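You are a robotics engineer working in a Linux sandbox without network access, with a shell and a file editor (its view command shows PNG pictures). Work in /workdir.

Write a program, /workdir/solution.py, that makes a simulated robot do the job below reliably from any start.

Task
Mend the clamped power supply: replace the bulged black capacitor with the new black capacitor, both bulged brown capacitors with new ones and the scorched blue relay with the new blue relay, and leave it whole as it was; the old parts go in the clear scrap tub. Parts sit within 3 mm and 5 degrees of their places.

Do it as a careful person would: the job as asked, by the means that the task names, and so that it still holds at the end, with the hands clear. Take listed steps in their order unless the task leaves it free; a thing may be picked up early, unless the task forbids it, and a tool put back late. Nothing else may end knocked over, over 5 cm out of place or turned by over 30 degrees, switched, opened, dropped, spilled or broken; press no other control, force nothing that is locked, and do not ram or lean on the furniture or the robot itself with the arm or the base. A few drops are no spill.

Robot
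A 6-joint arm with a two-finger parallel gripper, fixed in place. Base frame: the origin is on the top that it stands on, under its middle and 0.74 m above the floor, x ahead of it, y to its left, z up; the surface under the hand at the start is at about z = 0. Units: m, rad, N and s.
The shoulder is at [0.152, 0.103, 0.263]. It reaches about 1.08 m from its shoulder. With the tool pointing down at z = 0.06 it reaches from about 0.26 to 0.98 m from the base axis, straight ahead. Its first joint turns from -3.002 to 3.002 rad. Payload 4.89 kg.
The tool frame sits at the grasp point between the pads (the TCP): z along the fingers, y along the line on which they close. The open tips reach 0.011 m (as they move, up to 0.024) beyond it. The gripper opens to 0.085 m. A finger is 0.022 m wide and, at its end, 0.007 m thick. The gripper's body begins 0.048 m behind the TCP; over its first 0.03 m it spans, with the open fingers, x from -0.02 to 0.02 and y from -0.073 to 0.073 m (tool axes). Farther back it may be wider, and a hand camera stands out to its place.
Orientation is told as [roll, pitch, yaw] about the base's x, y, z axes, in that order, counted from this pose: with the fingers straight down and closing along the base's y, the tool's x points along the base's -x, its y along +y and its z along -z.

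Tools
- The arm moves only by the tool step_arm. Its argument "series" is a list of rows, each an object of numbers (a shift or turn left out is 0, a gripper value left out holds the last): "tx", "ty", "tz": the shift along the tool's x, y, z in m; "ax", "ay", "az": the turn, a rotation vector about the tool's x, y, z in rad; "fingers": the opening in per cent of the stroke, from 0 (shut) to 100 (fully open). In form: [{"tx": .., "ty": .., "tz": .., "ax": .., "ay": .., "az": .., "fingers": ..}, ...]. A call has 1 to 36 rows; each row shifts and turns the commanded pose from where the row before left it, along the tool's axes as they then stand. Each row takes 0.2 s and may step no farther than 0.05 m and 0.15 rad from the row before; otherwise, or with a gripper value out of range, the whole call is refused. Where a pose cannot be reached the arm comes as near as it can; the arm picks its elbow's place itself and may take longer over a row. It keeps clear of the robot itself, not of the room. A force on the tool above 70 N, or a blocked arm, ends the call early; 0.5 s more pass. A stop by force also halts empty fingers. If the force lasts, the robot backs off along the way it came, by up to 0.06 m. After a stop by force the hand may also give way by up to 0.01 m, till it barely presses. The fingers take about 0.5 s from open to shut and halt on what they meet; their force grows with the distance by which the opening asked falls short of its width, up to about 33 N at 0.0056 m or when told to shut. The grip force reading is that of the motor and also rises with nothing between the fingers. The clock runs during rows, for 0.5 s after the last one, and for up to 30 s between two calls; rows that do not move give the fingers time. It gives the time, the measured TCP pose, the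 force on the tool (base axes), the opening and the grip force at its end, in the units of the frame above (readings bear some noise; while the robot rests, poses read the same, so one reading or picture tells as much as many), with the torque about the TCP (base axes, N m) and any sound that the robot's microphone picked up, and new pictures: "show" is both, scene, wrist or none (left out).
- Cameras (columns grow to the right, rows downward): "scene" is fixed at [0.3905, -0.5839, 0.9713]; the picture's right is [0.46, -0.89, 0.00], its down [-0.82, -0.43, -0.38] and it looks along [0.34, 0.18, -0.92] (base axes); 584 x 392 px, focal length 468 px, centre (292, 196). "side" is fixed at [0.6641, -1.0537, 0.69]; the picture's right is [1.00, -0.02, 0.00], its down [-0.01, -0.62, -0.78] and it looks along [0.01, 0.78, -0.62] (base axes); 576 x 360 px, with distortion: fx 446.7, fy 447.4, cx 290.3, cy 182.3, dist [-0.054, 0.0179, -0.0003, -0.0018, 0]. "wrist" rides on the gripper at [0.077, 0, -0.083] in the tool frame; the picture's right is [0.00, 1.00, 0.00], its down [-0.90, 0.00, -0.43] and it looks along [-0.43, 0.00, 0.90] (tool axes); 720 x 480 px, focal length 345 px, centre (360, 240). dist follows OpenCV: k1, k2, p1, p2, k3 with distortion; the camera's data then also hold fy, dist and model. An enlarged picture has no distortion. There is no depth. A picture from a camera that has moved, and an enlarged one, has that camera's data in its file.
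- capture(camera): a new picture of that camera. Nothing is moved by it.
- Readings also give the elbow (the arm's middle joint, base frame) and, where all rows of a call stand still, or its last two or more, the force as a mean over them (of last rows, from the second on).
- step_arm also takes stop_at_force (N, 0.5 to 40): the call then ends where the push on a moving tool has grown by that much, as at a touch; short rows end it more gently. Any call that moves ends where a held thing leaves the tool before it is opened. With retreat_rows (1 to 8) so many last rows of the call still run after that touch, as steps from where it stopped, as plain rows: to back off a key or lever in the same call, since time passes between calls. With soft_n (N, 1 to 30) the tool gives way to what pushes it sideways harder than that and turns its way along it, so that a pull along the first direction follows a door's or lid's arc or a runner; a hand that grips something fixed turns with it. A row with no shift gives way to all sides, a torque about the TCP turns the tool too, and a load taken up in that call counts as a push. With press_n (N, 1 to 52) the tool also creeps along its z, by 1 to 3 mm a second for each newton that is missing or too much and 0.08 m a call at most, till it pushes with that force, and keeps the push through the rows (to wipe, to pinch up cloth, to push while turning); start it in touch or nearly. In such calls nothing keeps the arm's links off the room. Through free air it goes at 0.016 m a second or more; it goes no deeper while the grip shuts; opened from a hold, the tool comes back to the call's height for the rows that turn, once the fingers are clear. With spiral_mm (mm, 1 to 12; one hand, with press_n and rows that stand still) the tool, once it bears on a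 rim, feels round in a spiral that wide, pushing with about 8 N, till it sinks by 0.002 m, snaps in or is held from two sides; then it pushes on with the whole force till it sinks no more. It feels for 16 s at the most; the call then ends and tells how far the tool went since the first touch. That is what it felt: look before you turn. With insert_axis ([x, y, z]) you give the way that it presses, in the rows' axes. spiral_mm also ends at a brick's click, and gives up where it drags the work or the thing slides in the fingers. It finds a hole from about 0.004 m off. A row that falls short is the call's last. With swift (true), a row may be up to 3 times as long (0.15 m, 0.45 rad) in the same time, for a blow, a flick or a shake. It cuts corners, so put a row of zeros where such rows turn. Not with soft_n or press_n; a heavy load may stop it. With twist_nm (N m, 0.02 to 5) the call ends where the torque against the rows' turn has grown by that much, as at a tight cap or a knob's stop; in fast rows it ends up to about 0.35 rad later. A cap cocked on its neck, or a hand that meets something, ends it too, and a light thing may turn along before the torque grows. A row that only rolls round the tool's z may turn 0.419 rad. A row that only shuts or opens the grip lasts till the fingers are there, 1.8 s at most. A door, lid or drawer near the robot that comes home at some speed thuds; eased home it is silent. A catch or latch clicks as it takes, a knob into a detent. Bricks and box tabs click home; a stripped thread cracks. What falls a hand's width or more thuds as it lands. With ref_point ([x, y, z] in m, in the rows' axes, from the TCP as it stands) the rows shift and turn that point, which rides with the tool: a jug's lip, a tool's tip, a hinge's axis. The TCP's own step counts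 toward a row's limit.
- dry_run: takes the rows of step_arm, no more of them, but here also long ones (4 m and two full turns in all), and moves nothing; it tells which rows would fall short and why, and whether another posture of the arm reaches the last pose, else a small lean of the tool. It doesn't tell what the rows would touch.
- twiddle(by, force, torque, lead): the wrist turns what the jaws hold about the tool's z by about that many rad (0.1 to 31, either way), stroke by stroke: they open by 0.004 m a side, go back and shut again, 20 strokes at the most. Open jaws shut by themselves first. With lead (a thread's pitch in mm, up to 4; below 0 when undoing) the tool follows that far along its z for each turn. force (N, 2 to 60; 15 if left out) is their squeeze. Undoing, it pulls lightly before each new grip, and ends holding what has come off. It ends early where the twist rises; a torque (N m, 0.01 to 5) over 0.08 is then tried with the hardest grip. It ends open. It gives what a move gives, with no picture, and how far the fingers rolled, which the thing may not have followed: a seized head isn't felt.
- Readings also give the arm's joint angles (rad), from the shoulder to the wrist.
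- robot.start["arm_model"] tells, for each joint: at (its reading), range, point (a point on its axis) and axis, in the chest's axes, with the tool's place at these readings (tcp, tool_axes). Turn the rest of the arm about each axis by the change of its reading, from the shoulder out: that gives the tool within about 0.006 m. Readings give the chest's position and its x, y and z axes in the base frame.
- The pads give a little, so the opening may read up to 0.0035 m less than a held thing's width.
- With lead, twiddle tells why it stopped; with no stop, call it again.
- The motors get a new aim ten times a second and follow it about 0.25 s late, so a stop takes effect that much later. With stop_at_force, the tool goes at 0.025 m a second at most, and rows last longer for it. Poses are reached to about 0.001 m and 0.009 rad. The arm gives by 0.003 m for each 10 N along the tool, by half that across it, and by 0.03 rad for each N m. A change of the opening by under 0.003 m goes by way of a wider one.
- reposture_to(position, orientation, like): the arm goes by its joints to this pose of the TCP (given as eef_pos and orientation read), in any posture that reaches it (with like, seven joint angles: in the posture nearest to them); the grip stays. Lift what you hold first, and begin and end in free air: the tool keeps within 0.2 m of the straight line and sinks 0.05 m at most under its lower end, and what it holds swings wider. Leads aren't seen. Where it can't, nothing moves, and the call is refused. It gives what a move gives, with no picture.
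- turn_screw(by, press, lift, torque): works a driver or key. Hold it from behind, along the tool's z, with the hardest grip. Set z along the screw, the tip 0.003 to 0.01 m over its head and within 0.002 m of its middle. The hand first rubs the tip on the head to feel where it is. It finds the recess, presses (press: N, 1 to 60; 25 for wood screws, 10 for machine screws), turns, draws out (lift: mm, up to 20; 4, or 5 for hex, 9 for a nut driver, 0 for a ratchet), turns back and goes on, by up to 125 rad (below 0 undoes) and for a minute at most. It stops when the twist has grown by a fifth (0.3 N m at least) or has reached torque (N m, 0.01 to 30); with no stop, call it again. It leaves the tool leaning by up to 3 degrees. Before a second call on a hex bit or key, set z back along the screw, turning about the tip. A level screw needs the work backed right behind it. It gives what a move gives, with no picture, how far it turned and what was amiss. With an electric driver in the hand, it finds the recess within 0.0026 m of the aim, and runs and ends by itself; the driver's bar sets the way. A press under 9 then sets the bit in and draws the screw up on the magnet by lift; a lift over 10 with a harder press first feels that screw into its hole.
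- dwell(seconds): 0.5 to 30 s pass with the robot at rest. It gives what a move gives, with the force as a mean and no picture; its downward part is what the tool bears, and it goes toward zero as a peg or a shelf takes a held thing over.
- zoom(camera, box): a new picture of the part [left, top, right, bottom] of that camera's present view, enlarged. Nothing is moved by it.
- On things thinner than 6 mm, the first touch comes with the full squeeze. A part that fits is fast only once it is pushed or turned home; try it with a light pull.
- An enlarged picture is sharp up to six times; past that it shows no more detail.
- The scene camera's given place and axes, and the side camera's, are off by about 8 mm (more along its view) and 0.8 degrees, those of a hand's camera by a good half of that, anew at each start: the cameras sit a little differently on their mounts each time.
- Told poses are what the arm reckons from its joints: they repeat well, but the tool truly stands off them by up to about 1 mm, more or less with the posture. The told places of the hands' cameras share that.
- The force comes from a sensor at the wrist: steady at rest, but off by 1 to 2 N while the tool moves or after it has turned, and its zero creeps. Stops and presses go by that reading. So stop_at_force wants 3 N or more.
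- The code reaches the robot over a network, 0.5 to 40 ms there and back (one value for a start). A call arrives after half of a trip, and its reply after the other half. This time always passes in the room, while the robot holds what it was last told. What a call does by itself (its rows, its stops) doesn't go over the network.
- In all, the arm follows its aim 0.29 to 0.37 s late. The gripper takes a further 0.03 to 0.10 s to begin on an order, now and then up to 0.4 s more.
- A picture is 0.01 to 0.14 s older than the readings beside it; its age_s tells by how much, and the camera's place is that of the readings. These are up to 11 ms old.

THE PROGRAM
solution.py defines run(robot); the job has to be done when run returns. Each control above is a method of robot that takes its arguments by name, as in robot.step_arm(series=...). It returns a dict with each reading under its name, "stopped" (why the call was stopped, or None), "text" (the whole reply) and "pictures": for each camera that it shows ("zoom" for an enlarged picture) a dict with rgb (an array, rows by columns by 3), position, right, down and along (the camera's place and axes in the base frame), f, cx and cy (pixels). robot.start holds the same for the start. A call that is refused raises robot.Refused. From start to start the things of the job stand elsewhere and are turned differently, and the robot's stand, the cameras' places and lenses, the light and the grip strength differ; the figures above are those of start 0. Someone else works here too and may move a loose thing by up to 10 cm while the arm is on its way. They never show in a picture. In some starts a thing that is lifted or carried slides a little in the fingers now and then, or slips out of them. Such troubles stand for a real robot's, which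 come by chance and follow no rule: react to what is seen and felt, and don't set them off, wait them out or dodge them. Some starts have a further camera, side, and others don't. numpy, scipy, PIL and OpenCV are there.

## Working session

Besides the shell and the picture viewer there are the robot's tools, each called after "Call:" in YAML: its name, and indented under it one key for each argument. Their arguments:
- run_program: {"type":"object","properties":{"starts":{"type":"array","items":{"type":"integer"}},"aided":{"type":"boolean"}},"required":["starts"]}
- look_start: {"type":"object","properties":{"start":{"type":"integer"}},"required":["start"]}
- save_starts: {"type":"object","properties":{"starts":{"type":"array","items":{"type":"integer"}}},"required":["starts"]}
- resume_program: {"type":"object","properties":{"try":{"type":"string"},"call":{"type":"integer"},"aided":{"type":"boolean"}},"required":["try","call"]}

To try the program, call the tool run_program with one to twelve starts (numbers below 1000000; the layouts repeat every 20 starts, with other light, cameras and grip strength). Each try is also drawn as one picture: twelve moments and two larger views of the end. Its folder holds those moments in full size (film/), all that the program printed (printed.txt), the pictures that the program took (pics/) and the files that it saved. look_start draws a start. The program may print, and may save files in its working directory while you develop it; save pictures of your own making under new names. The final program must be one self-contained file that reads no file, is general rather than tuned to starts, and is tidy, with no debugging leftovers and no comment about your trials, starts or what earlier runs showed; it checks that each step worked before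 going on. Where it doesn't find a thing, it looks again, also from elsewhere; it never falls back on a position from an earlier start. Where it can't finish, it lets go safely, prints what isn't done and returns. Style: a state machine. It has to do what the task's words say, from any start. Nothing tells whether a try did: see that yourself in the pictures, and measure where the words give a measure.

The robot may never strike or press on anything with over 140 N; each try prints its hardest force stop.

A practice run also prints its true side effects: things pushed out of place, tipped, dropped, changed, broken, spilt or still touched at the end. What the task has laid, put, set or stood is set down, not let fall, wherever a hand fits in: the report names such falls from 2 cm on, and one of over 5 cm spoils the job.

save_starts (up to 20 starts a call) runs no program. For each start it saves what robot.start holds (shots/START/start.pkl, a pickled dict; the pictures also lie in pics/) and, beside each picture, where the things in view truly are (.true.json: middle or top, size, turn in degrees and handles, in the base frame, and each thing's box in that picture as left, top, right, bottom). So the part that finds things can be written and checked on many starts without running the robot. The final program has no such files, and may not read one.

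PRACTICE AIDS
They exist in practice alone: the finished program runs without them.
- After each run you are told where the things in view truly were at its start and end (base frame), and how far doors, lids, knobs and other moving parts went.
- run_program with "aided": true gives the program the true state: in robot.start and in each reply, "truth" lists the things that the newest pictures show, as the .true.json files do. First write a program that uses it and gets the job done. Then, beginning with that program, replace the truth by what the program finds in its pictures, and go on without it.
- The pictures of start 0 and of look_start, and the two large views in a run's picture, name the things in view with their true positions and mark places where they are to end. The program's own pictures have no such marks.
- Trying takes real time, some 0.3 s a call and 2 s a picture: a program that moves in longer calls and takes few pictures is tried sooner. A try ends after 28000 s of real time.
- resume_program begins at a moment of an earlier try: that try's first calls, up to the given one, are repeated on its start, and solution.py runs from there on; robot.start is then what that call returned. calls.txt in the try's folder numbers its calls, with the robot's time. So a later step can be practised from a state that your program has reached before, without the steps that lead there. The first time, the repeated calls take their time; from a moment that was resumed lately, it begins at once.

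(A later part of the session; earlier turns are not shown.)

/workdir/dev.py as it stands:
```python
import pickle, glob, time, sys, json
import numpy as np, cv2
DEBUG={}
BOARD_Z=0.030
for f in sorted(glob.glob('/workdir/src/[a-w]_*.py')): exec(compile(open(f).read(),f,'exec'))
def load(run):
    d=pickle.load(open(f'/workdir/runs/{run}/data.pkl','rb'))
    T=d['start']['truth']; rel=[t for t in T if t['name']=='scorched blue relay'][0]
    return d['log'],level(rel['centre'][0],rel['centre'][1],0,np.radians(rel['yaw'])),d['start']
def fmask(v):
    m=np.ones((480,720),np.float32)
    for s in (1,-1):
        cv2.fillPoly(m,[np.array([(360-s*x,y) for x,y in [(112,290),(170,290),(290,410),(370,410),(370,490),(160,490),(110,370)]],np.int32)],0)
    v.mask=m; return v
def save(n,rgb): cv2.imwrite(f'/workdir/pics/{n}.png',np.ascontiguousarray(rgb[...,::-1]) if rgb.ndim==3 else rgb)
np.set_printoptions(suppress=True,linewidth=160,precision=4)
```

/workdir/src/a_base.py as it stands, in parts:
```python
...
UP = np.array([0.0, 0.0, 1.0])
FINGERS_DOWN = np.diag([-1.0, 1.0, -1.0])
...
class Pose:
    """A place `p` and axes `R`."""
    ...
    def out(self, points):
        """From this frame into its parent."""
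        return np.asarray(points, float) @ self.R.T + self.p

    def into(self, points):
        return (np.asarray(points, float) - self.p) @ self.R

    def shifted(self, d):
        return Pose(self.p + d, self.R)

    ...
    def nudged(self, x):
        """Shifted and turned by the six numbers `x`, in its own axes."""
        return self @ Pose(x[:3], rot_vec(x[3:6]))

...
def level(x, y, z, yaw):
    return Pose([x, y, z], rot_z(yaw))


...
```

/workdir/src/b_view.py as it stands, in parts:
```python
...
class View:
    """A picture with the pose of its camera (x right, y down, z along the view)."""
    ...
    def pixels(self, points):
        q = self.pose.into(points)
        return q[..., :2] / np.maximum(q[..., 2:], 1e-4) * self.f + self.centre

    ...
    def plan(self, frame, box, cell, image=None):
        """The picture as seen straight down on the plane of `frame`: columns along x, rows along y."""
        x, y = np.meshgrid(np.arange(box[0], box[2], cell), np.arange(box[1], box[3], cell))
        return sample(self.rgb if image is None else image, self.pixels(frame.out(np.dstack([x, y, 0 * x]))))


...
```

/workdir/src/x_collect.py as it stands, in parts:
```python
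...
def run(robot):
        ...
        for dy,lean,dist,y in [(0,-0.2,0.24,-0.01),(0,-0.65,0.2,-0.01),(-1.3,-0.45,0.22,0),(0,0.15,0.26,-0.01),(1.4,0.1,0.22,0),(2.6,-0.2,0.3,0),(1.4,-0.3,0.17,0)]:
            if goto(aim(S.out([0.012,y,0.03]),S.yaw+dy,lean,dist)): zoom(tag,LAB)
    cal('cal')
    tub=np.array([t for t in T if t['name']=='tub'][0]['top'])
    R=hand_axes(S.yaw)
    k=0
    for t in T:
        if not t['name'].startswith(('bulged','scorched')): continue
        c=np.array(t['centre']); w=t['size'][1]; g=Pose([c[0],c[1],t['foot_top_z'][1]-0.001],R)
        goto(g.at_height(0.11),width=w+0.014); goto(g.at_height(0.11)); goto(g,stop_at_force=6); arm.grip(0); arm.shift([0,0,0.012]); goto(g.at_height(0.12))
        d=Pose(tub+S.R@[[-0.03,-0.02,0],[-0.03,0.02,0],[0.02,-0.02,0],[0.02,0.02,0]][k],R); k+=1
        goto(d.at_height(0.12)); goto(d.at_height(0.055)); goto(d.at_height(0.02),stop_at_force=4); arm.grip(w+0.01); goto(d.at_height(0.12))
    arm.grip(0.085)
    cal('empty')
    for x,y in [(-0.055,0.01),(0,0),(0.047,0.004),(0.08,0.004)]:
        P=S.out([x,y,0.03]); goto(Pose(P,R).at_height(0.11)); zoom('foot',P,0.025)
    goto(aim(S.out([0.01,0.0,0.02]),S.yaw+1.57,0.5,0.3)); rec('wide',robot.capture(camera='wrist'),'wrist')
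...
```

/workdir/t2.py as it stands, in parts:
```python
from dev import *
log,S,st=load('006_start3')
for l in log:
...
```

View /workdir/pics/a.png

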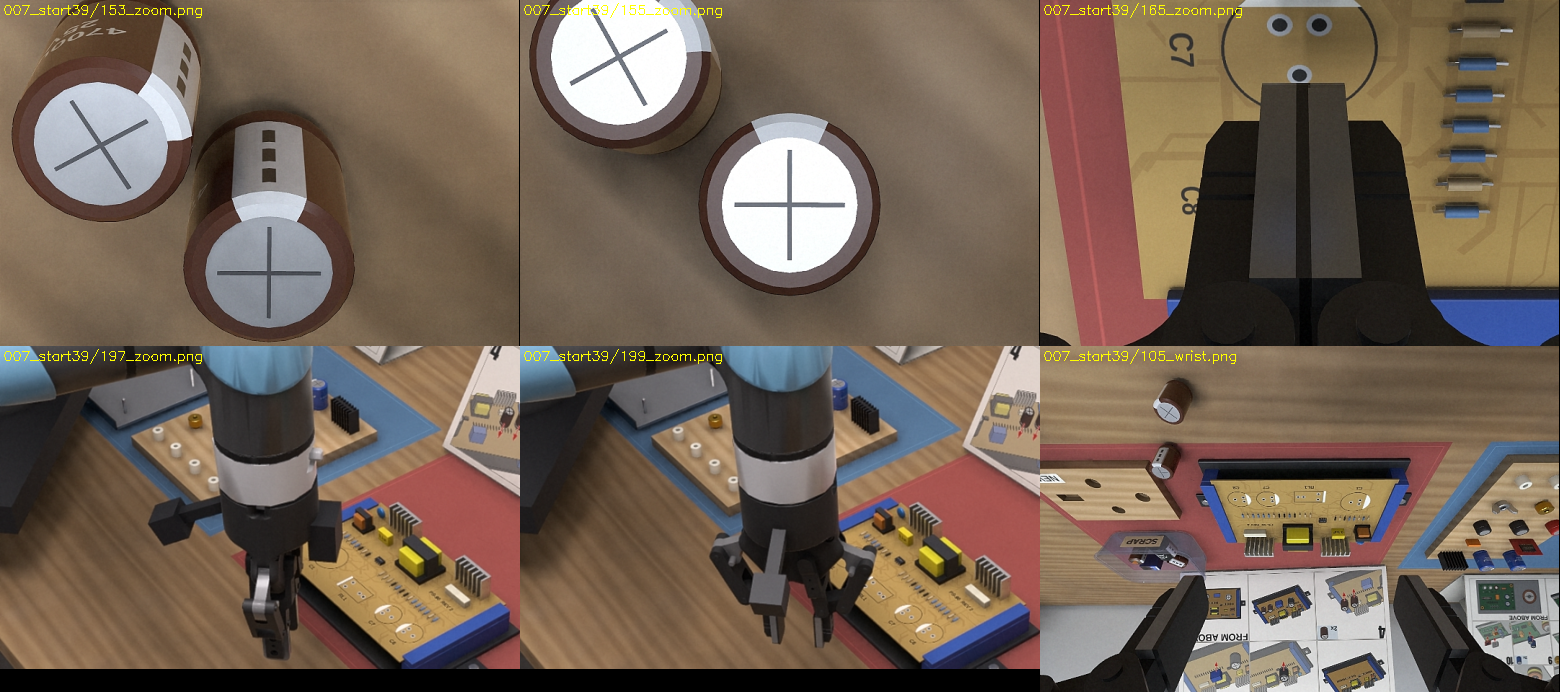

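```bash
cd /workdir; cat > t5.py <<'E'
from dev import *
log,S,st=load('007_start39')
L=[l for l in log if l['tag'] in('empty','foot')]
V=[View(l['pic']) for l in L]
plane=S.shifted(0.03*UP)
# holes: dark blobs ringed by bright
def holes(v):
    box,cell=(-0.08,-0.02,0.10,0.035),0.0001
    im=v.plan(plane,box,cell).astype(np.float32); g=im[...,2]/(im[...,0]+20)*0+im.mean(2)
    k=np.hypot(*np.mgrid[-22:23,-22:23]); K=(k<9)/(k<9).sum()-((k>14)&(k<19))/((k>14)&(k<19)).sum()
    r=-cv2.filter2D(np.log(g+10),-1,K.astype(np.float32)); out=[]
    for y,x in zip(*np.nonzero((r==cv2.dilate(r,np.ones((31,31))))&(r>0.75))):
        if min(x,y)<25 or y>g.shape[0]-25 or x>g.shape[1]-25: continue
        c=np.array([x,y],float)
        for it in range(5):
            p=cv2.getRectSubPix(g,(45,45),tuple(c)); 
            ring=p[(k>14)&(k<19)]
            w=np.clip(np.median(ring)*0.8-p,0,None)*(k<16); c+=[(w*np.mgrid[-22:23,-22:23][1]).sum()/w.sum(),(w*np.mgrid[-22:23,-22:23][0]).sum()/w.sum()]
        if ring.std()<0.12*ring.mean(): out.append(c*cell+box[:2])
    return np.array(out)
H=[holes(v) for v in V]
print([len(h) for h in H]); ref=max(H,key=len); ref=ref[np.argsort(ref[:,0])]; print(ref*1000)
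obs=[]
for i,h in enumerate(H):
    # best shift
    c=[(np.sum(np.linalg.norm(h[:,None]+(r-q)-ref,axis=2).min(1)<0.0012)-np.linalg.norm(r-q)*10,r-q) for q in h for r in ref if np.linalg.norm(r-q)<0.012]
    sh=max(c,key=lambda t:t[0])[1]
    for q in h:
        d=np.linalg.norm(q+sh-ref,axis=1)
        if d.min()<0.0015: obs.append((i,d.argmin(),V[i].pixels(plane.out([*q,0]))))
pickle.dump((obs,ref),open('/tmp/obs.pkl','wb'))
M0=Pose([0.077,0,-0.083],np.array([[0,-0.9026,-0.4306],[1,0,0],[0,-0.4306,0.9026]])); u,_,vt=np.linalg.svd(M0.R); M0.R=u@vt
told=[v.told for v in V]
eef=[Pose(l['eef'],Rotation.from_euler('xyz',l['ori']).as_matrix()@FINGERS_DOWN)@M0 for l in L]
mix=[Pose(np.array(l['eef'])+t.R@M0.R.T@M0.p,t.R) for l,t in zip(L,told)]
n=len(ref); N=len(V)
def err(x,P,free=False):
    pts=plane.out(np.c_[ref+x[7:7+2*n].reshape(n,2),np.full(n,x[6])])
    for i,v in enumerate(V):
        v.pose=P[i].nudged(x)
        if free: v.pose=v.pose.nudged(x[7+2*n+6*i:])
    return np.concatenate([(V[i].pixels(pts[k])-px)/V[i].f*200 for i,k,px in obs])
for nm,P in (('told',told),('eef',eef),('mix',mix)):
    x=least_squares(err,np.zeros(7+2*n),args=(P,),x_scale=0.001).x; e=err(x,P).reshape(-1,2)
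    print(nm,e.std().round(3),(x[:7]*1000).round(2),[e[[o[0]==i for o in obs]].mean(0).round(2).tolist() for i in range(N)])
x=least_squares(lambda x:np.r_[err(x,told,True)/0.03,x[7+2*n:]*np.tile([1/0.0002]*3+[1/0.001]*3,N)],np.zeros(7+2*n+6*N),x_scale=0.001).x
print('free',err(x,told,True).std(),(x[:7]*1000).round(2)); print((x[7+2*n:].reshape(N,6)*1000).round(2)); print(((ref+x[7:7+2*n].reshape(n,2))*1000).round(2).tolist())
pickle.dump((x[:7],[v.pose for v in V]),open('/tmp/cal39.pkl','wb'))
E
python3 t5.py
```

```text
[12, 12, 13, 12, 25, 20, 26, 3, 3, 3, 3]
[[-63.3116   8.2414]
 [-52.8504  11.7352]
 [-12.1715   6.4742]
 [-12.1281  -3.4828]
 [  5.5768   1.5929]
 [ 11.8237   1.6225]
 [ 43.0676   9.3174]
 [ 43.0974   2.422 ]
 [ 53.5159   5.9191]
 [ 77.4234   9.4375]
 [ 77.4529   2.5744]
 [ 87.86     6.043 ]
 [     nan      nan]
 [     nan      nan]
 [     nan      nan]
 [     nan      nan]
 [     nan      nan]
 [     nan      nan]
 [     nan      nan]
 [     nan      nan]
 [     nan      nan]
 [     nan      nan]
 [     nan      nan]
 [     nan      nan]
 [     nan      nan]
 [     nan      nan]]/workdir/t5.py:18: RuntimeWarning: invalid value encountered in scalar divide
  w=np.clip(np.median(ring)*0.8-p,0,None)*(k<16); c+=[(w*np.mgrid[-22:23,-22:23][1]).sum()/w.sum(),(w*np.mgrid[-22:23,-22:23][0]).sum()/w.sum()]
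Traceback (most recent call last):
  File "/workdir/t5.py", line 44, in <module>
    x=least_squares(err,np.zeros(7+2*n),args=(P,),x_scale=0.001).x; e=err(x,P).reshape(-1,2)
      ~~~~~~~~~~~~~^^^^^^^^^^^^^^^^^^^^^^^^^^^^^^^^^^^^^^^^^^^^^
  File "/workdir/t5.py", line 42, in err
    return np.concatenate([(V[i].pixels(pts[k])-px)/V[i].f*200 for i,k,px in obs])
           ~~~~~~~~~~~~~~^^^^^^^^^^^^^^^^^^^^^^^^^^^^^^^^^^^^^^^^^^^^^^^^^^^^^^^^^
ValueError: need at least one array to concatenate
```

```bash
cd /workdir; sed -i 's/if ring.std()<0.12\*ring.mean():/if np.isfinite(c).all() and ring.std()<0.2*ring.mean():/; s/ref=max(H,key=len); ref=ref\[np.argsort(ref\[:,0\])\]; print(ref\*1000)/ref=np.array([(-60,7),(-60,13),(-50,10),(-10,-5),(-10,5),(6,0),(12,0),(42,.7),(42,7.3),(52,4),(75,.7),(75,7.3),(85,4)])*0.001/' t5.py; python3 t5.py 2>&1 | grep -v Warn
```

```text
  w=np.clip(np.median(ring)*0.8-p,0,None)*(k<16); c+=[(w*np.mgrid[-22:23,-22:23][1]).sum()/w.sum(),(w*np.mgrid[-22:23,-22:23][0]).sum()/w.sum()]
[12, 12, 13, 12, 11, 10, 12, 3, 3, 3, 3]
told 0.052 [-0.25 -2.84  6.03  0.57 -2.48  5.25 -0.27] [[-0.0, -0.04], [-0.01, 0.04], [0.04, -0.08], [-0.06, 0.05], [-0.04, -0.06], [0.03, 0.04], [0.06, 0.04], [0.0, 0.0], [-0.0, 0.0], [-0.1, 0.1], [0.02, -0.06]]
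eef 0.072 [-0.4  -2.35  6.4   3.03 -1.49  7.21 -0.66] [[-0.07, -0.09], [0.02, 0.1], [0.03, -0.09], [-0.09, 0.06], [0.17, -0.01], [0.01, 0.03], [-0.06, -0.01], [0.0, -0.0], [0.0, -0.0], [0.07, 0.04], [-0.09, 0.03]]
mix 0.06 [-0.31 -2.55  6.92  2.29 -1.8   6.03 -0.55] [[0.0, -0.07], [0.02, 0.09], [0.0, -0.11], [-0.11, 0.02], [0.05, -0.04], [0.05, 0.06], [-0.02, -0.03], [-0.0, 0.0], [-0.0, -0.0], [0.04, 0.12], [-0.05, 0.03]]
free 0.004919516745263044 [-0.57 -3.07  6.82 -0.04 -1.25  6.24 -0.21]
[[-0.02 -0.04 -0.1   0.07 -0.   -0.27]
 [ 0.03  0.02  0.02 -0.11  0.2   0.26]
 [ 0.03 -0.03  0.07  0.1   0.15 -0.11]
 [-0.04  0.04  0.05 -0.03 -0.3   0.04]
 [-0.04 -0.04  0.05  0.23 -0.01 -0.41]
 [ 0.01  0.02 -0.06 -0.11 -0.01  0.42]
 [ 0.05  0.04 -0.02 -0.18  0.12  0.11]
 [ 0.   -0.   -0.    0.    0.    0.  ]
 [-0.    0.    0.    0.   -0.   -0.  ]
 [-0.05  0.08 -0.   -0.35 -0.19 -0.04]
 [ 0.01 -0.1  -0.02  0.38  0.04  0.01]]
[[-60.19, 5.86], [-60.17, 12.45], [-50.14, 9.13], [-10.86, -5.63], [-10.83, 3.94], [6.04, -0.72], [12.04, -0.74], [42.04, -0.16], [42.06, 6.44], [52.06, 3.12], [75.0, -0.24], [75.02, 6.35], [85.0, 3.03]]
```

```bash
cd /workdir; cat > t6.py <<'E'
from dev import *
log,S,st=load('007_start39')
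x,poses=pickle.load(open('/tmp/cal39.pkl','rb'))
corr=Pose().nudged(x)
meas=np.array([[-60.19, 5.86], [-60.17, 12.45], [-50.14, 9.13], [42.04, -0.16], [42.06, 6.44], [52.06, 3.12], [75.0, -0.24], [75.02, 6.35], [85.0, 3.03]])/1000
mod=np.array([(cx+a,cy+b) for cx,cy in ((-55,10),(47,4),(80,4)) for a,b in ((-5,-3.3),(-5,3.3),(5,0))])/1000
r=least_squares(lambda q:(level(q[0],q[1],0,q[2]).out(np.c_[mod,0*mod[:,0]])[:,:2]-meas).ravel(),np.zeros(3),x_scale=1e-3); print(r.x*1000,r.fun.std()*1000)
S=S@level(r.x[0],r.x[1],x[6],r.x[2])
pickle.dump((S.p,S.R,x),open('/tmp/S39.pkl','wb'))
def gridim(v,S,z,box,cell,st):
    im=v.plan(S.shifted(z*UP),box,cell).copy()[::-1].copy(); H=im.shape[0]
    for X in np.arange(np.ceil(box[0]/st),box[2]/st)*st:
        u=int(round((X-box[0])/cell)); im[::4,min(u,im.shape[1]-1)]=(0,255,255); cv2.putText(im,'%d'%round(X*1000),(u+1,10),0,0.35,(255,255,255))
    for Y in np.arange(np.ceil(box[1]/st),box[3]/st)*st:
        w=H-1-int(round((Y-box[1])/cell)); im[w,::4]=(0,255,255); cv2.putText(im,'%d'%round(Y*1000),(1,w-1),0,0.35,(255,255,255))
    return im
v=View([l for l in log if l['tag']=='empty'][2]['pic'],corr)
a=gridim(v,S,0.03,(-0.08,-0.03,0.10,0.065),0.00012,0.01)
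log3,S3,_=load('006_start3'); c3=Pose().nudged(np.array([-0.88,-1.57,-4.85,-7.79,-2.22,-0.96])/1000)
V=[fmask(View(l['pic'],c3)) for l in log3 if l['tag']=='survey']
box=(-0.25,-0.2,0.5,0.36); cell=0.0007
num=0;den=1e-6
ims=[]
for v in V:
    X,Y=np.meshgrid(np.arange(box[0],box[2],cell),np.arange(box[1],box[3],cell)); c=S3.into(v.pose.p)
    w=v.plan(S3,box,cell,v.mask)*np.exp(-((X-c[0])**2+(Y-c[1])**2)/0.06**2).astype(np.float64); num=num+w[...,None]*v.plan(S3,box,cell); den=den*1+w if not np.isscalar(den) else w+1e-300
class F: 
    def plan(s,*a): return (num/den[...,None]).astype(np.uint8)
b=gridim(F(),S3,0,box,cell,0.05)
save('a',a); save('b',b)
E
python3 t6.py
```

```text
[-0.0387 -0.8792 -0.5325] 0.07179447217035914
```

View /workdir/pics/a.png

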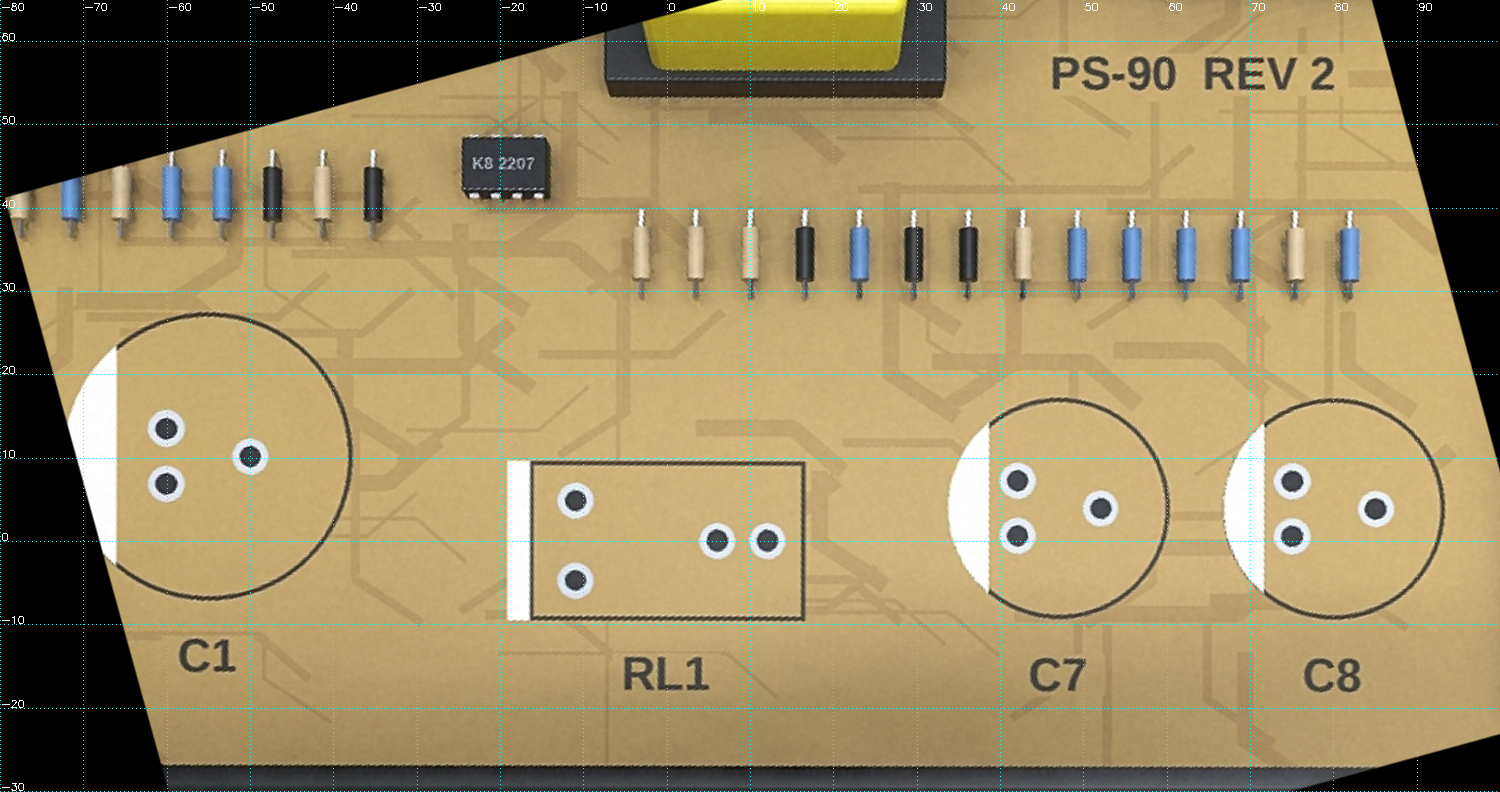

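View /workdir/pics/b.png

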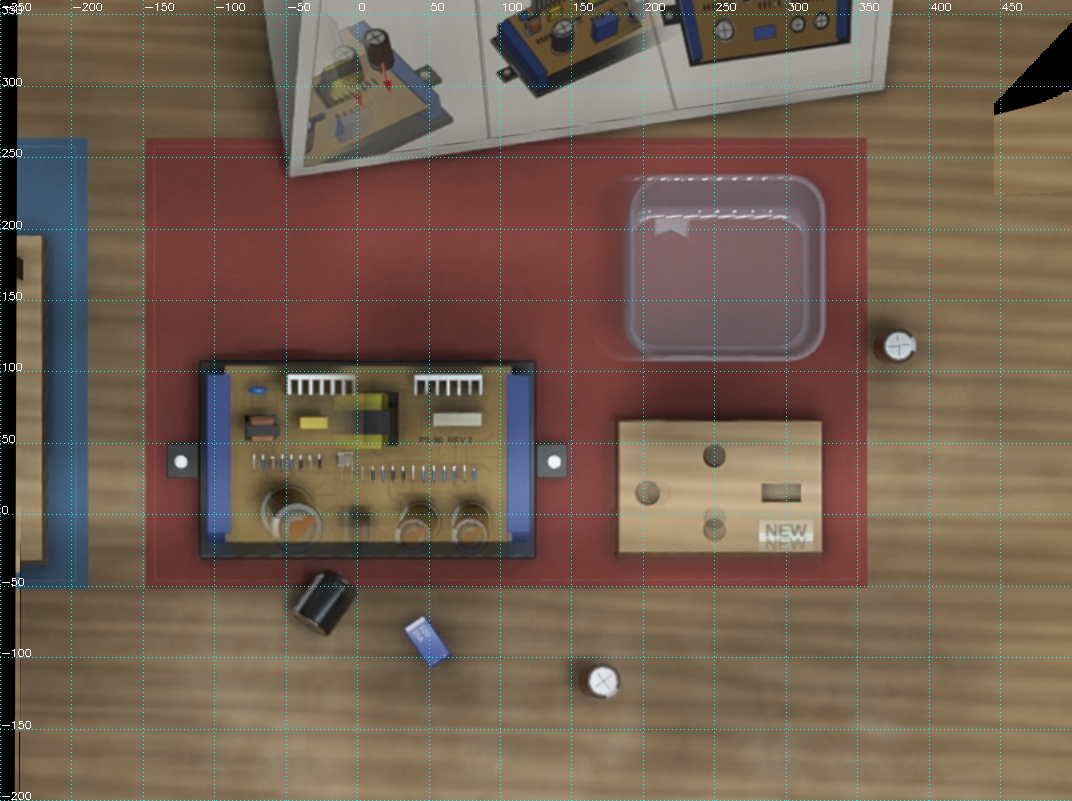

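```bash
cd /workdir; cat > t7.py <<'E'
from dev import *
log,S,st=load('007_start39')
p,R,x=pickle.load(open('/tmp/S39.pkl','rb')); S=Pose(p,R); corr=Pose().nudged(x)
print([t for t in st['truth'] if t['name'] in('leaflet','new parts block','clear scrap tub')], S.p)
def gridim(v,F,box,cell,st,gain=1):
    im=np.clip(v.plan(F,box,cell)[::-1]*float(gain),0,255).astype(np.uint8); H=im.shape[0]
    for X in np.arange(np.ceil(box[0]/st),box[2]/st)*st:
        u=int(round((X-box[0])/cell)); im[::4,min(u,im.shape[1]-1)]=(0,255,0); cv2.putText(im,'%d'%round(X*1000),(u+1,10),0,0.35,(255,255,0))
    for Y in np.arange(np.ceil(box[1]/st),box[3]/st)*st:
        w=H-1-int(round((Y-box[1])/cell)); im[w,::4]=(0,255,0); cv2.putText(im,'%d'%round(Y*1000),(1,w-1),0,0.35,(255,255,0))
    return im
def get(tag,k=0): 
    l=[l for l in log if l['tag']==tag][k]; return View(l['pic'],corr),l
ims=[];ims2=[]
for tag,k,R_ in (('top new black capacitor',0,0.015),('top new brown capacitor',1,0.011),('top new blue relay',0,0.015)):
    v,l=get(tag,k); t=l['thing']; F=level(*t['centre'][:2],t['foot_top_z'][1]+S.p[2],np.radians(t['yaw']))
    ims.append(gridim(v,F,(-0.018,-0.018,0.018,0.018),0.00007,0.005)[:510,:510])
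    v,l=get(tag.replace('top','above'),k)
    side=F@Pose([-R_,0,0],np.array([[0,-1,0],[0,0,1],[-1,0,0.]]).T)
    ims2.append(gridim(v,side,(-0.018,-0.036,0.018,0.0001),0.00007,0.005,1.5)[:510,:510])
save('a',np.vstack([np.hstack(ims),np.hstack(ims2)]))
ims=[]
for k in (0,1):
    v,l=get('hand',k); v.pose=v.told; T=Pose(l['eef'],Rotation.from_euler('xyz',l['ori']).as_matrix()@FINGERS_DOWN)
    ims.append(gridim(v,Pose(T.p,np.array([[1,0,0],[0,0,1],[0,-1,0.]]).T),(-0.14,-0.05,0.11,0.2),0.0004,0.02,1.8))
save('b',np.hstack(ims))
E
python3 t7.py
```

```text
[{'name': 'new parts block', 'centre': [0.675, -0.378, 0.007], 'size': [0.144, 0.096, 0.014], 'yaw': -45.0, 'tilt': 0, 'foot_top_z': [0.0, 0.014]}, {'name': 'clear scrap tub', 'centre': [0.778, -0.276, 0.023], 'size': [0.14, 0.11, 0.045], 'yaw': -45.0, 'tilt': 0, 'foot_top_z': [0.0, 0.045]}, {'name': 'leaflet', 'centre': [0.763, 0.002, 0.133], 'size': [0.42, 0.193, 0.265], 'yaw': -41.0, 'tilt': 0, 'foot_top_z': [0.0, 0.265]}] [ 0.4854 -0.2146 -0.0002]
```

View /workdir/pics/a.png

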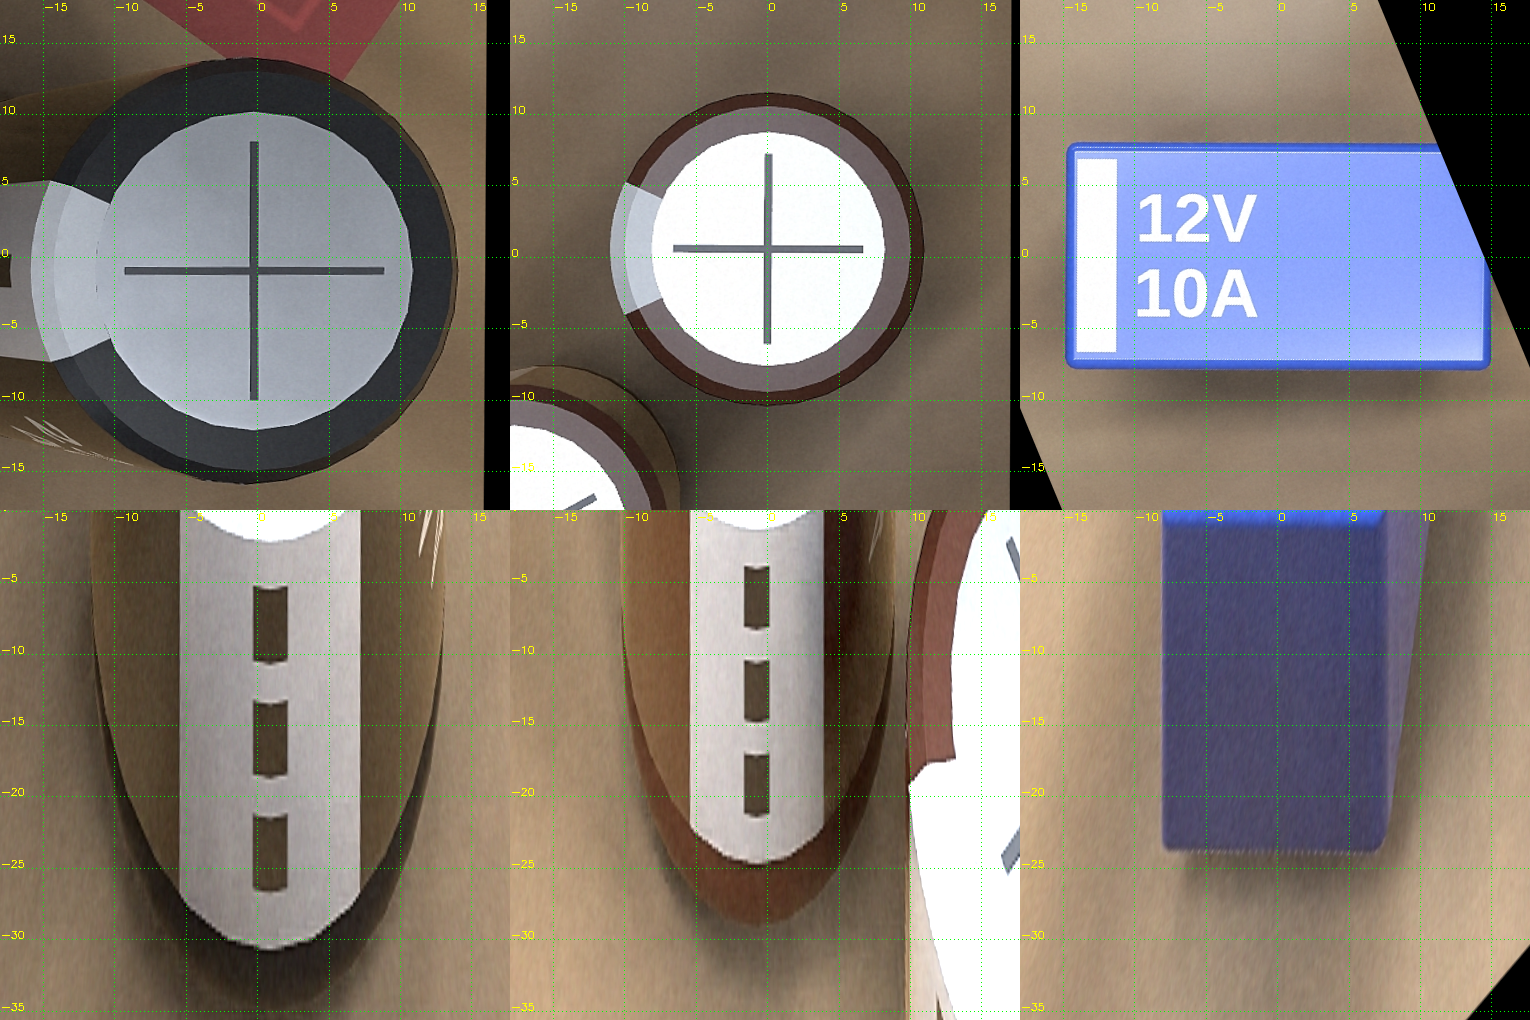

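View /workdir/pics/b.png

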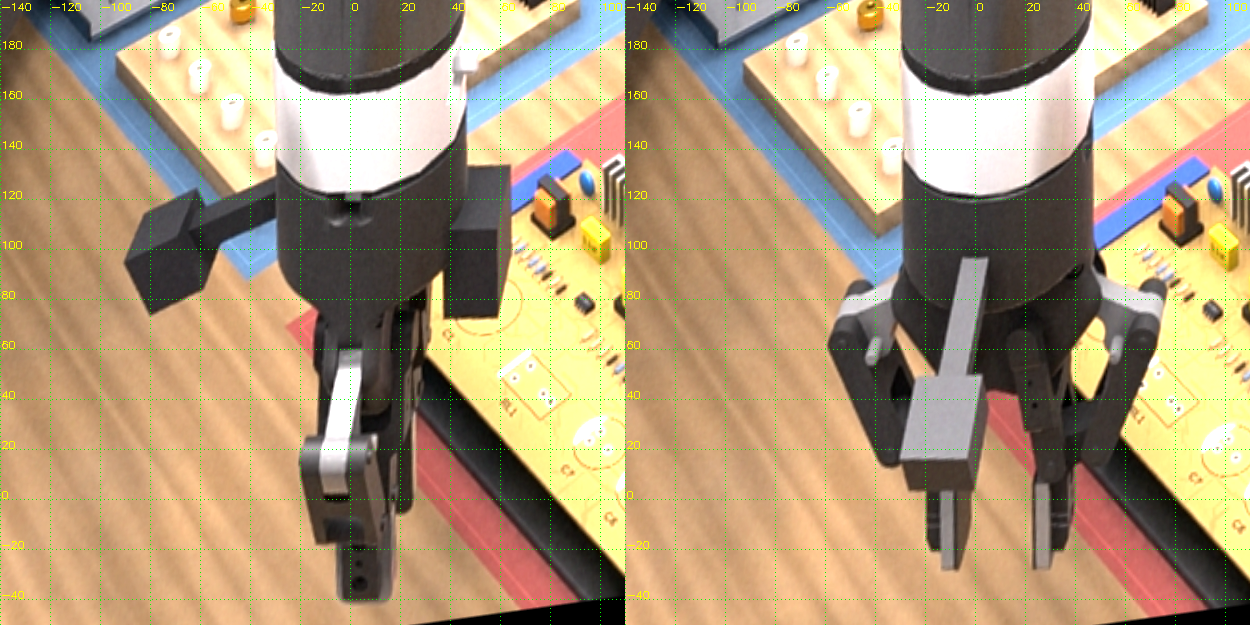

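```bash
cd /workdir; ls; ls src runs; cat src/a_base.py
```

```text
dev.py
explib.py
mont.py
ov.py
pics
runs
shots
solution.py
src
start0
t1.py
t2.py
t3.py
t4.py
t5.py
t6.py
t7.py
runs:
002_start0
003_start0
004_start20
005_start10
005_start14
005_start3
005_start7
006_start3
007_start39

src:
a_base.py
b_view.py
c_calib.py
x_collect.py
"""Mends the clamped power supply: swaps its three capacitors and its relay.

Lengths are in metres and angles in radians.  The station frame has its origin on the bench
under the relay's place, x along the row of parts (away from the black capacitor) and y toward
the instruction card.  A part's frame has its origin in the middle of its top face, z up and
its white stripe toward -x.
"""
import itertools
from dataclasses import dataclass

import cv2
import numpy as np
from scipy.optimize import least_squares
from scipy.spatial.transform import Rotation

UP = np.array([0.0, 0.0, 1.0])
FINGERS_DOWN = np.diag([-1.0, 1.0, -1.0])
STROKE = 0.085


class Trouble(Exception):
    """A step did not work."""


# ---------------------------------------------------------------------------- geometry

def wrap(angle):
    return (angle + np.pi) % (2 * np.pi) - np.pi


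def unit(v):
    return v / np.maximum(np.linalg.norm(v, axis=-1, keepdims=True), 1e-12)


def rot_z(a):
    c, s = np.cos(a), np.sin(a)
    return np.array([[c, -s, 0.0], [s, c, 0.0], [0.0, 0.0, 1.0]])


def rot_y(a):
    c, s = np.cos(a), np.sin(a)
    return np.array([[c, 0.0, s], [0.0, 1.0, 0.0], [-s, 0.0, c]])


def rot_vec(v):
    return cv2.Rodrigues(np.asarray(v, float))[0]


def vec_of(R):
    return Rotation.from_matrix(R).as_rotvec()


def hand_axes(yaw, lean=0.0):
    """Tool axes with the camera behind the heading `yaw` and the fingers leaning ahead by `lean`."""
    return rot_z(yaw) @ rot_y(-lean) @ FINGERS_DOWN


def grid(*axes):
    return np.stack(np.meshgrid(*axes, indexing="ij"), -1).reshape(-1, len(axes))


def circle(radius, z=0.0, n=72):
    a = np.arange(n) * 2 * np.pi / n
    return np.c_[radius * np.cos(a), radius * np.sin(a), np.full(n, z)]


class Pose:
    """A place `p` and axes `R`."""

    def __init__(self, p=(0.0, 0.0, 0.0), R=np.eye(3)):
        self.p, self.R = np.array(p, float), np.array(R, float)

    def __matmul__(self, other):
        return Pose(self.p + self.R @ other.p, self.R @ other.R)

    def inv(self):
        return Pose(-self.R.T @ self.p, self.R.T)

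    def out(self, points):
        """From this frame into its parent."""
        return np.asarray(points, float) @ self.R.T + self.p

    def into(self, points):
        return (np.asarray(points, float) - self.p) @ self.R

    def shifted(self, d):
        return Pose(self.p + d, self.R)

    def at_height(self, z):
        return Pose([self.p[0], self.p[1], z], self.R)

    def nudged(self, x):
        """Shifted and turned by the six numbers `x`, in its own axes."""
        return self @ Pose(x[:3], rot_vec(x[3:6]))

    @property
    def yaw(self):
        return float(np.arctan2(-self.R[0, 1], self.R[1, 1]))


def level(x, y, z, yaw):
    return Pose([x, y, z], rot_z(yaw))


# ---------------------------------------------------------------------------- the arm

class Kinematics:
    """Closed-form joint angles of the arm in the posture in which it starts."""

    def __init__(self, start):
        model = start["arm_model"]
        point = np.array(model["point"])
        self.foot = np.array(start["chest position"]) + point[0]
        side = np.array(model["axis"][1])
        link = [b - a for a, b in zip(point[2:], point[3:])]
        self.upper, self.fore = (np.linalg.norm(v - side * (v @ side)) for v in link[:2])
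        self.wrist = abs(link[3] @ model["axis"][5])
        self.offset = (point[6] - point[0]) @ side
        self.hand = (model["tcp"] - point[5]) @ model["axis"][6]
        self.range = np.array(model["range"])[[0, 1, 3, 4, 5, 6]]

    def solve(self, pose, spare=0.002):
        """Joint angles and the corners of the arm, or None where the pose is out of reach."""
        x, z = pose.R[:, 0], pose.R[:, 2]
        outer = pose.p - self.hand * z - self.foot
        span = np.hypot(outer[0], outer[1])
        if span < 2 * self.offset:
            return None
        q1 = np.arctan2(outer[1], outer[0]) - np.arcsin(self.offset / span)
        ahead, side = rot_z(q1)[:, 0], rot_z(q1)[:, 1]
        if abs(z @ side) > 0.95:
            return None
        link = unit(np.cross(z, side))
        inner = outer - self.wrist * link
        r, h = inner @ ahead, inner[2]
        reach = np.hypot(r, h)
        if not 0.25 < reach < self.upper + self.fore - spare:
            return None
        q3 = np.arccos((reach ** 2 - self.upper ** 2 - self.fore ** 2) / (2 * self.upper * self.fore))
        q2 = np.arctan2(r, h) - np.arctan2(self.fore * np.sin(q3), self.upper + self.fore * np.cos(q3))
        q4 = q2 + q3 - np.arctan2(-link[2], link @ ahead)
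        q6 = np.arctan2(-np.cross(link, x) @ z, -link @ x)
        q = np.array([q1, q2, q3, q4, np.arccos(z @ side), q6])
        if (q < self.range[:, 0] + 0.04).any() or (q > self.range[:, 1] - 0.04).any():
            return None
        elbow = self.upper * (np.sin(q2) * ahead + np.cos(q2) * UP)
        return q, self.foot + np.array([elbow, r * ahead + h * UP, inner, outer])

    def reaches(self, pose, spare=0.002):
        return self.solve(pose, spare) is not None

    def bearing(self, p):
        """The heading of the arm when the hand hangs over `p`."""
        d = p - self.foot
        return np.arctan2(d[1], d[0]) - np.arcsin(self.offset / max(np.hypot(d[0], d[1]), 2 * self.offset))


def opening(width):
    return float(np.clip(100 * width / STROKE, 0, 100))


class Arm:
    """Straight moves of the hand, and the latest readings."""

    def __init__(self, robot):
        self.robot = robot
        self.kinematics = Kinematics(robot.start)
        self.read(robot.start)

    def read(self, reply):
        self.reply = reply
        self.pose = Pose(reply["eef_pos"], Rotation.from_euler("xyz", reply["orientation"]).as_matrix() @ FINGERS_DOWN)
        self.width = reply["gripper_width"]
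        self.force = np.array(reply["wrist_force"])
        self.stopped = reply["stopped"]
        return reply

    def send(self, rows, **options):
        for i in range(0, len(rows), 36):
            self.read(self.robot.step_arm(series=rows[i:i + 36], **options))
            if self.stopped:
                break

    def line(self, start, goal, step):
        """Poses from `start` to `goal`; the wrist turns the way round that its joint allows."""
        bearing = self.kinematics.bearing
        a, b = bearing(start.p), bearing(goal.p)
        turn = wrap(goal.yaw - start.yaw)
        if abs(turn) > 0.1:
            ends = [self.kinematics.solve(pose, 1e-5) for pose in (start, goal)]
            if all(ends):
                wanted = (ends[1][0][0] - ends[1][0][5]) - (ends[0][0][0] - ends[0][0][5])
            else:
                wanted = b + wrap(goal.yaw - b) - a - wrap(start.yaw - a)
            turn += 2 * np.pi * np.round((wanted - turn) / (2 * np.pi))
        rest = vec_of((rot_z(turn) @ start.R).T @ goal.R)
        n = int(max(1, np.ceil(np.linalg.norm(goal.p - start.p) / step),
                    np.ceil(np.hypot(abs(turn), np.linalg.norm(rest)) / 0.13)))
        return [Pose(start.p + t * (goal.p - start.p), rot_z(t * turn) @ start.R @ rot_vec(t * rest))
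                for t in np.arange(1, n + 1) / n]

    def rows_through(self, poses, width=None):
        rows, last = [], self.pose
        for pose in poses:
            step = last.inv() @ pose
            rows.append(dict(zip(("tx", "ty", "tz", "ax", "ay", "az"), map(float, [*step.p, *vec_of(step.R)]))))
            last = pose
        if width is not None:
            rows[0]["fingers"] = opening(width)
        return rows

    def move(self, *goals, width=None, step=0.04, rest=0, **options):
        """Goes through the goals in straight lines, then stands still for `rest` rows."""
        poses = [self.pose]
        for goal in goals:
            poses += self.line(poses[-1], goal, step)
        self.send(self.rows_through(poses[1:], width) + [{"tz": 0.0}] * rest, **options)

    def shift(self, d, **options):
        self.move(self.pose.shifted(np.asarray(d, float)), **options)

    def grip(self, width):
        self.send([{"fingers": opening(width)}])
```

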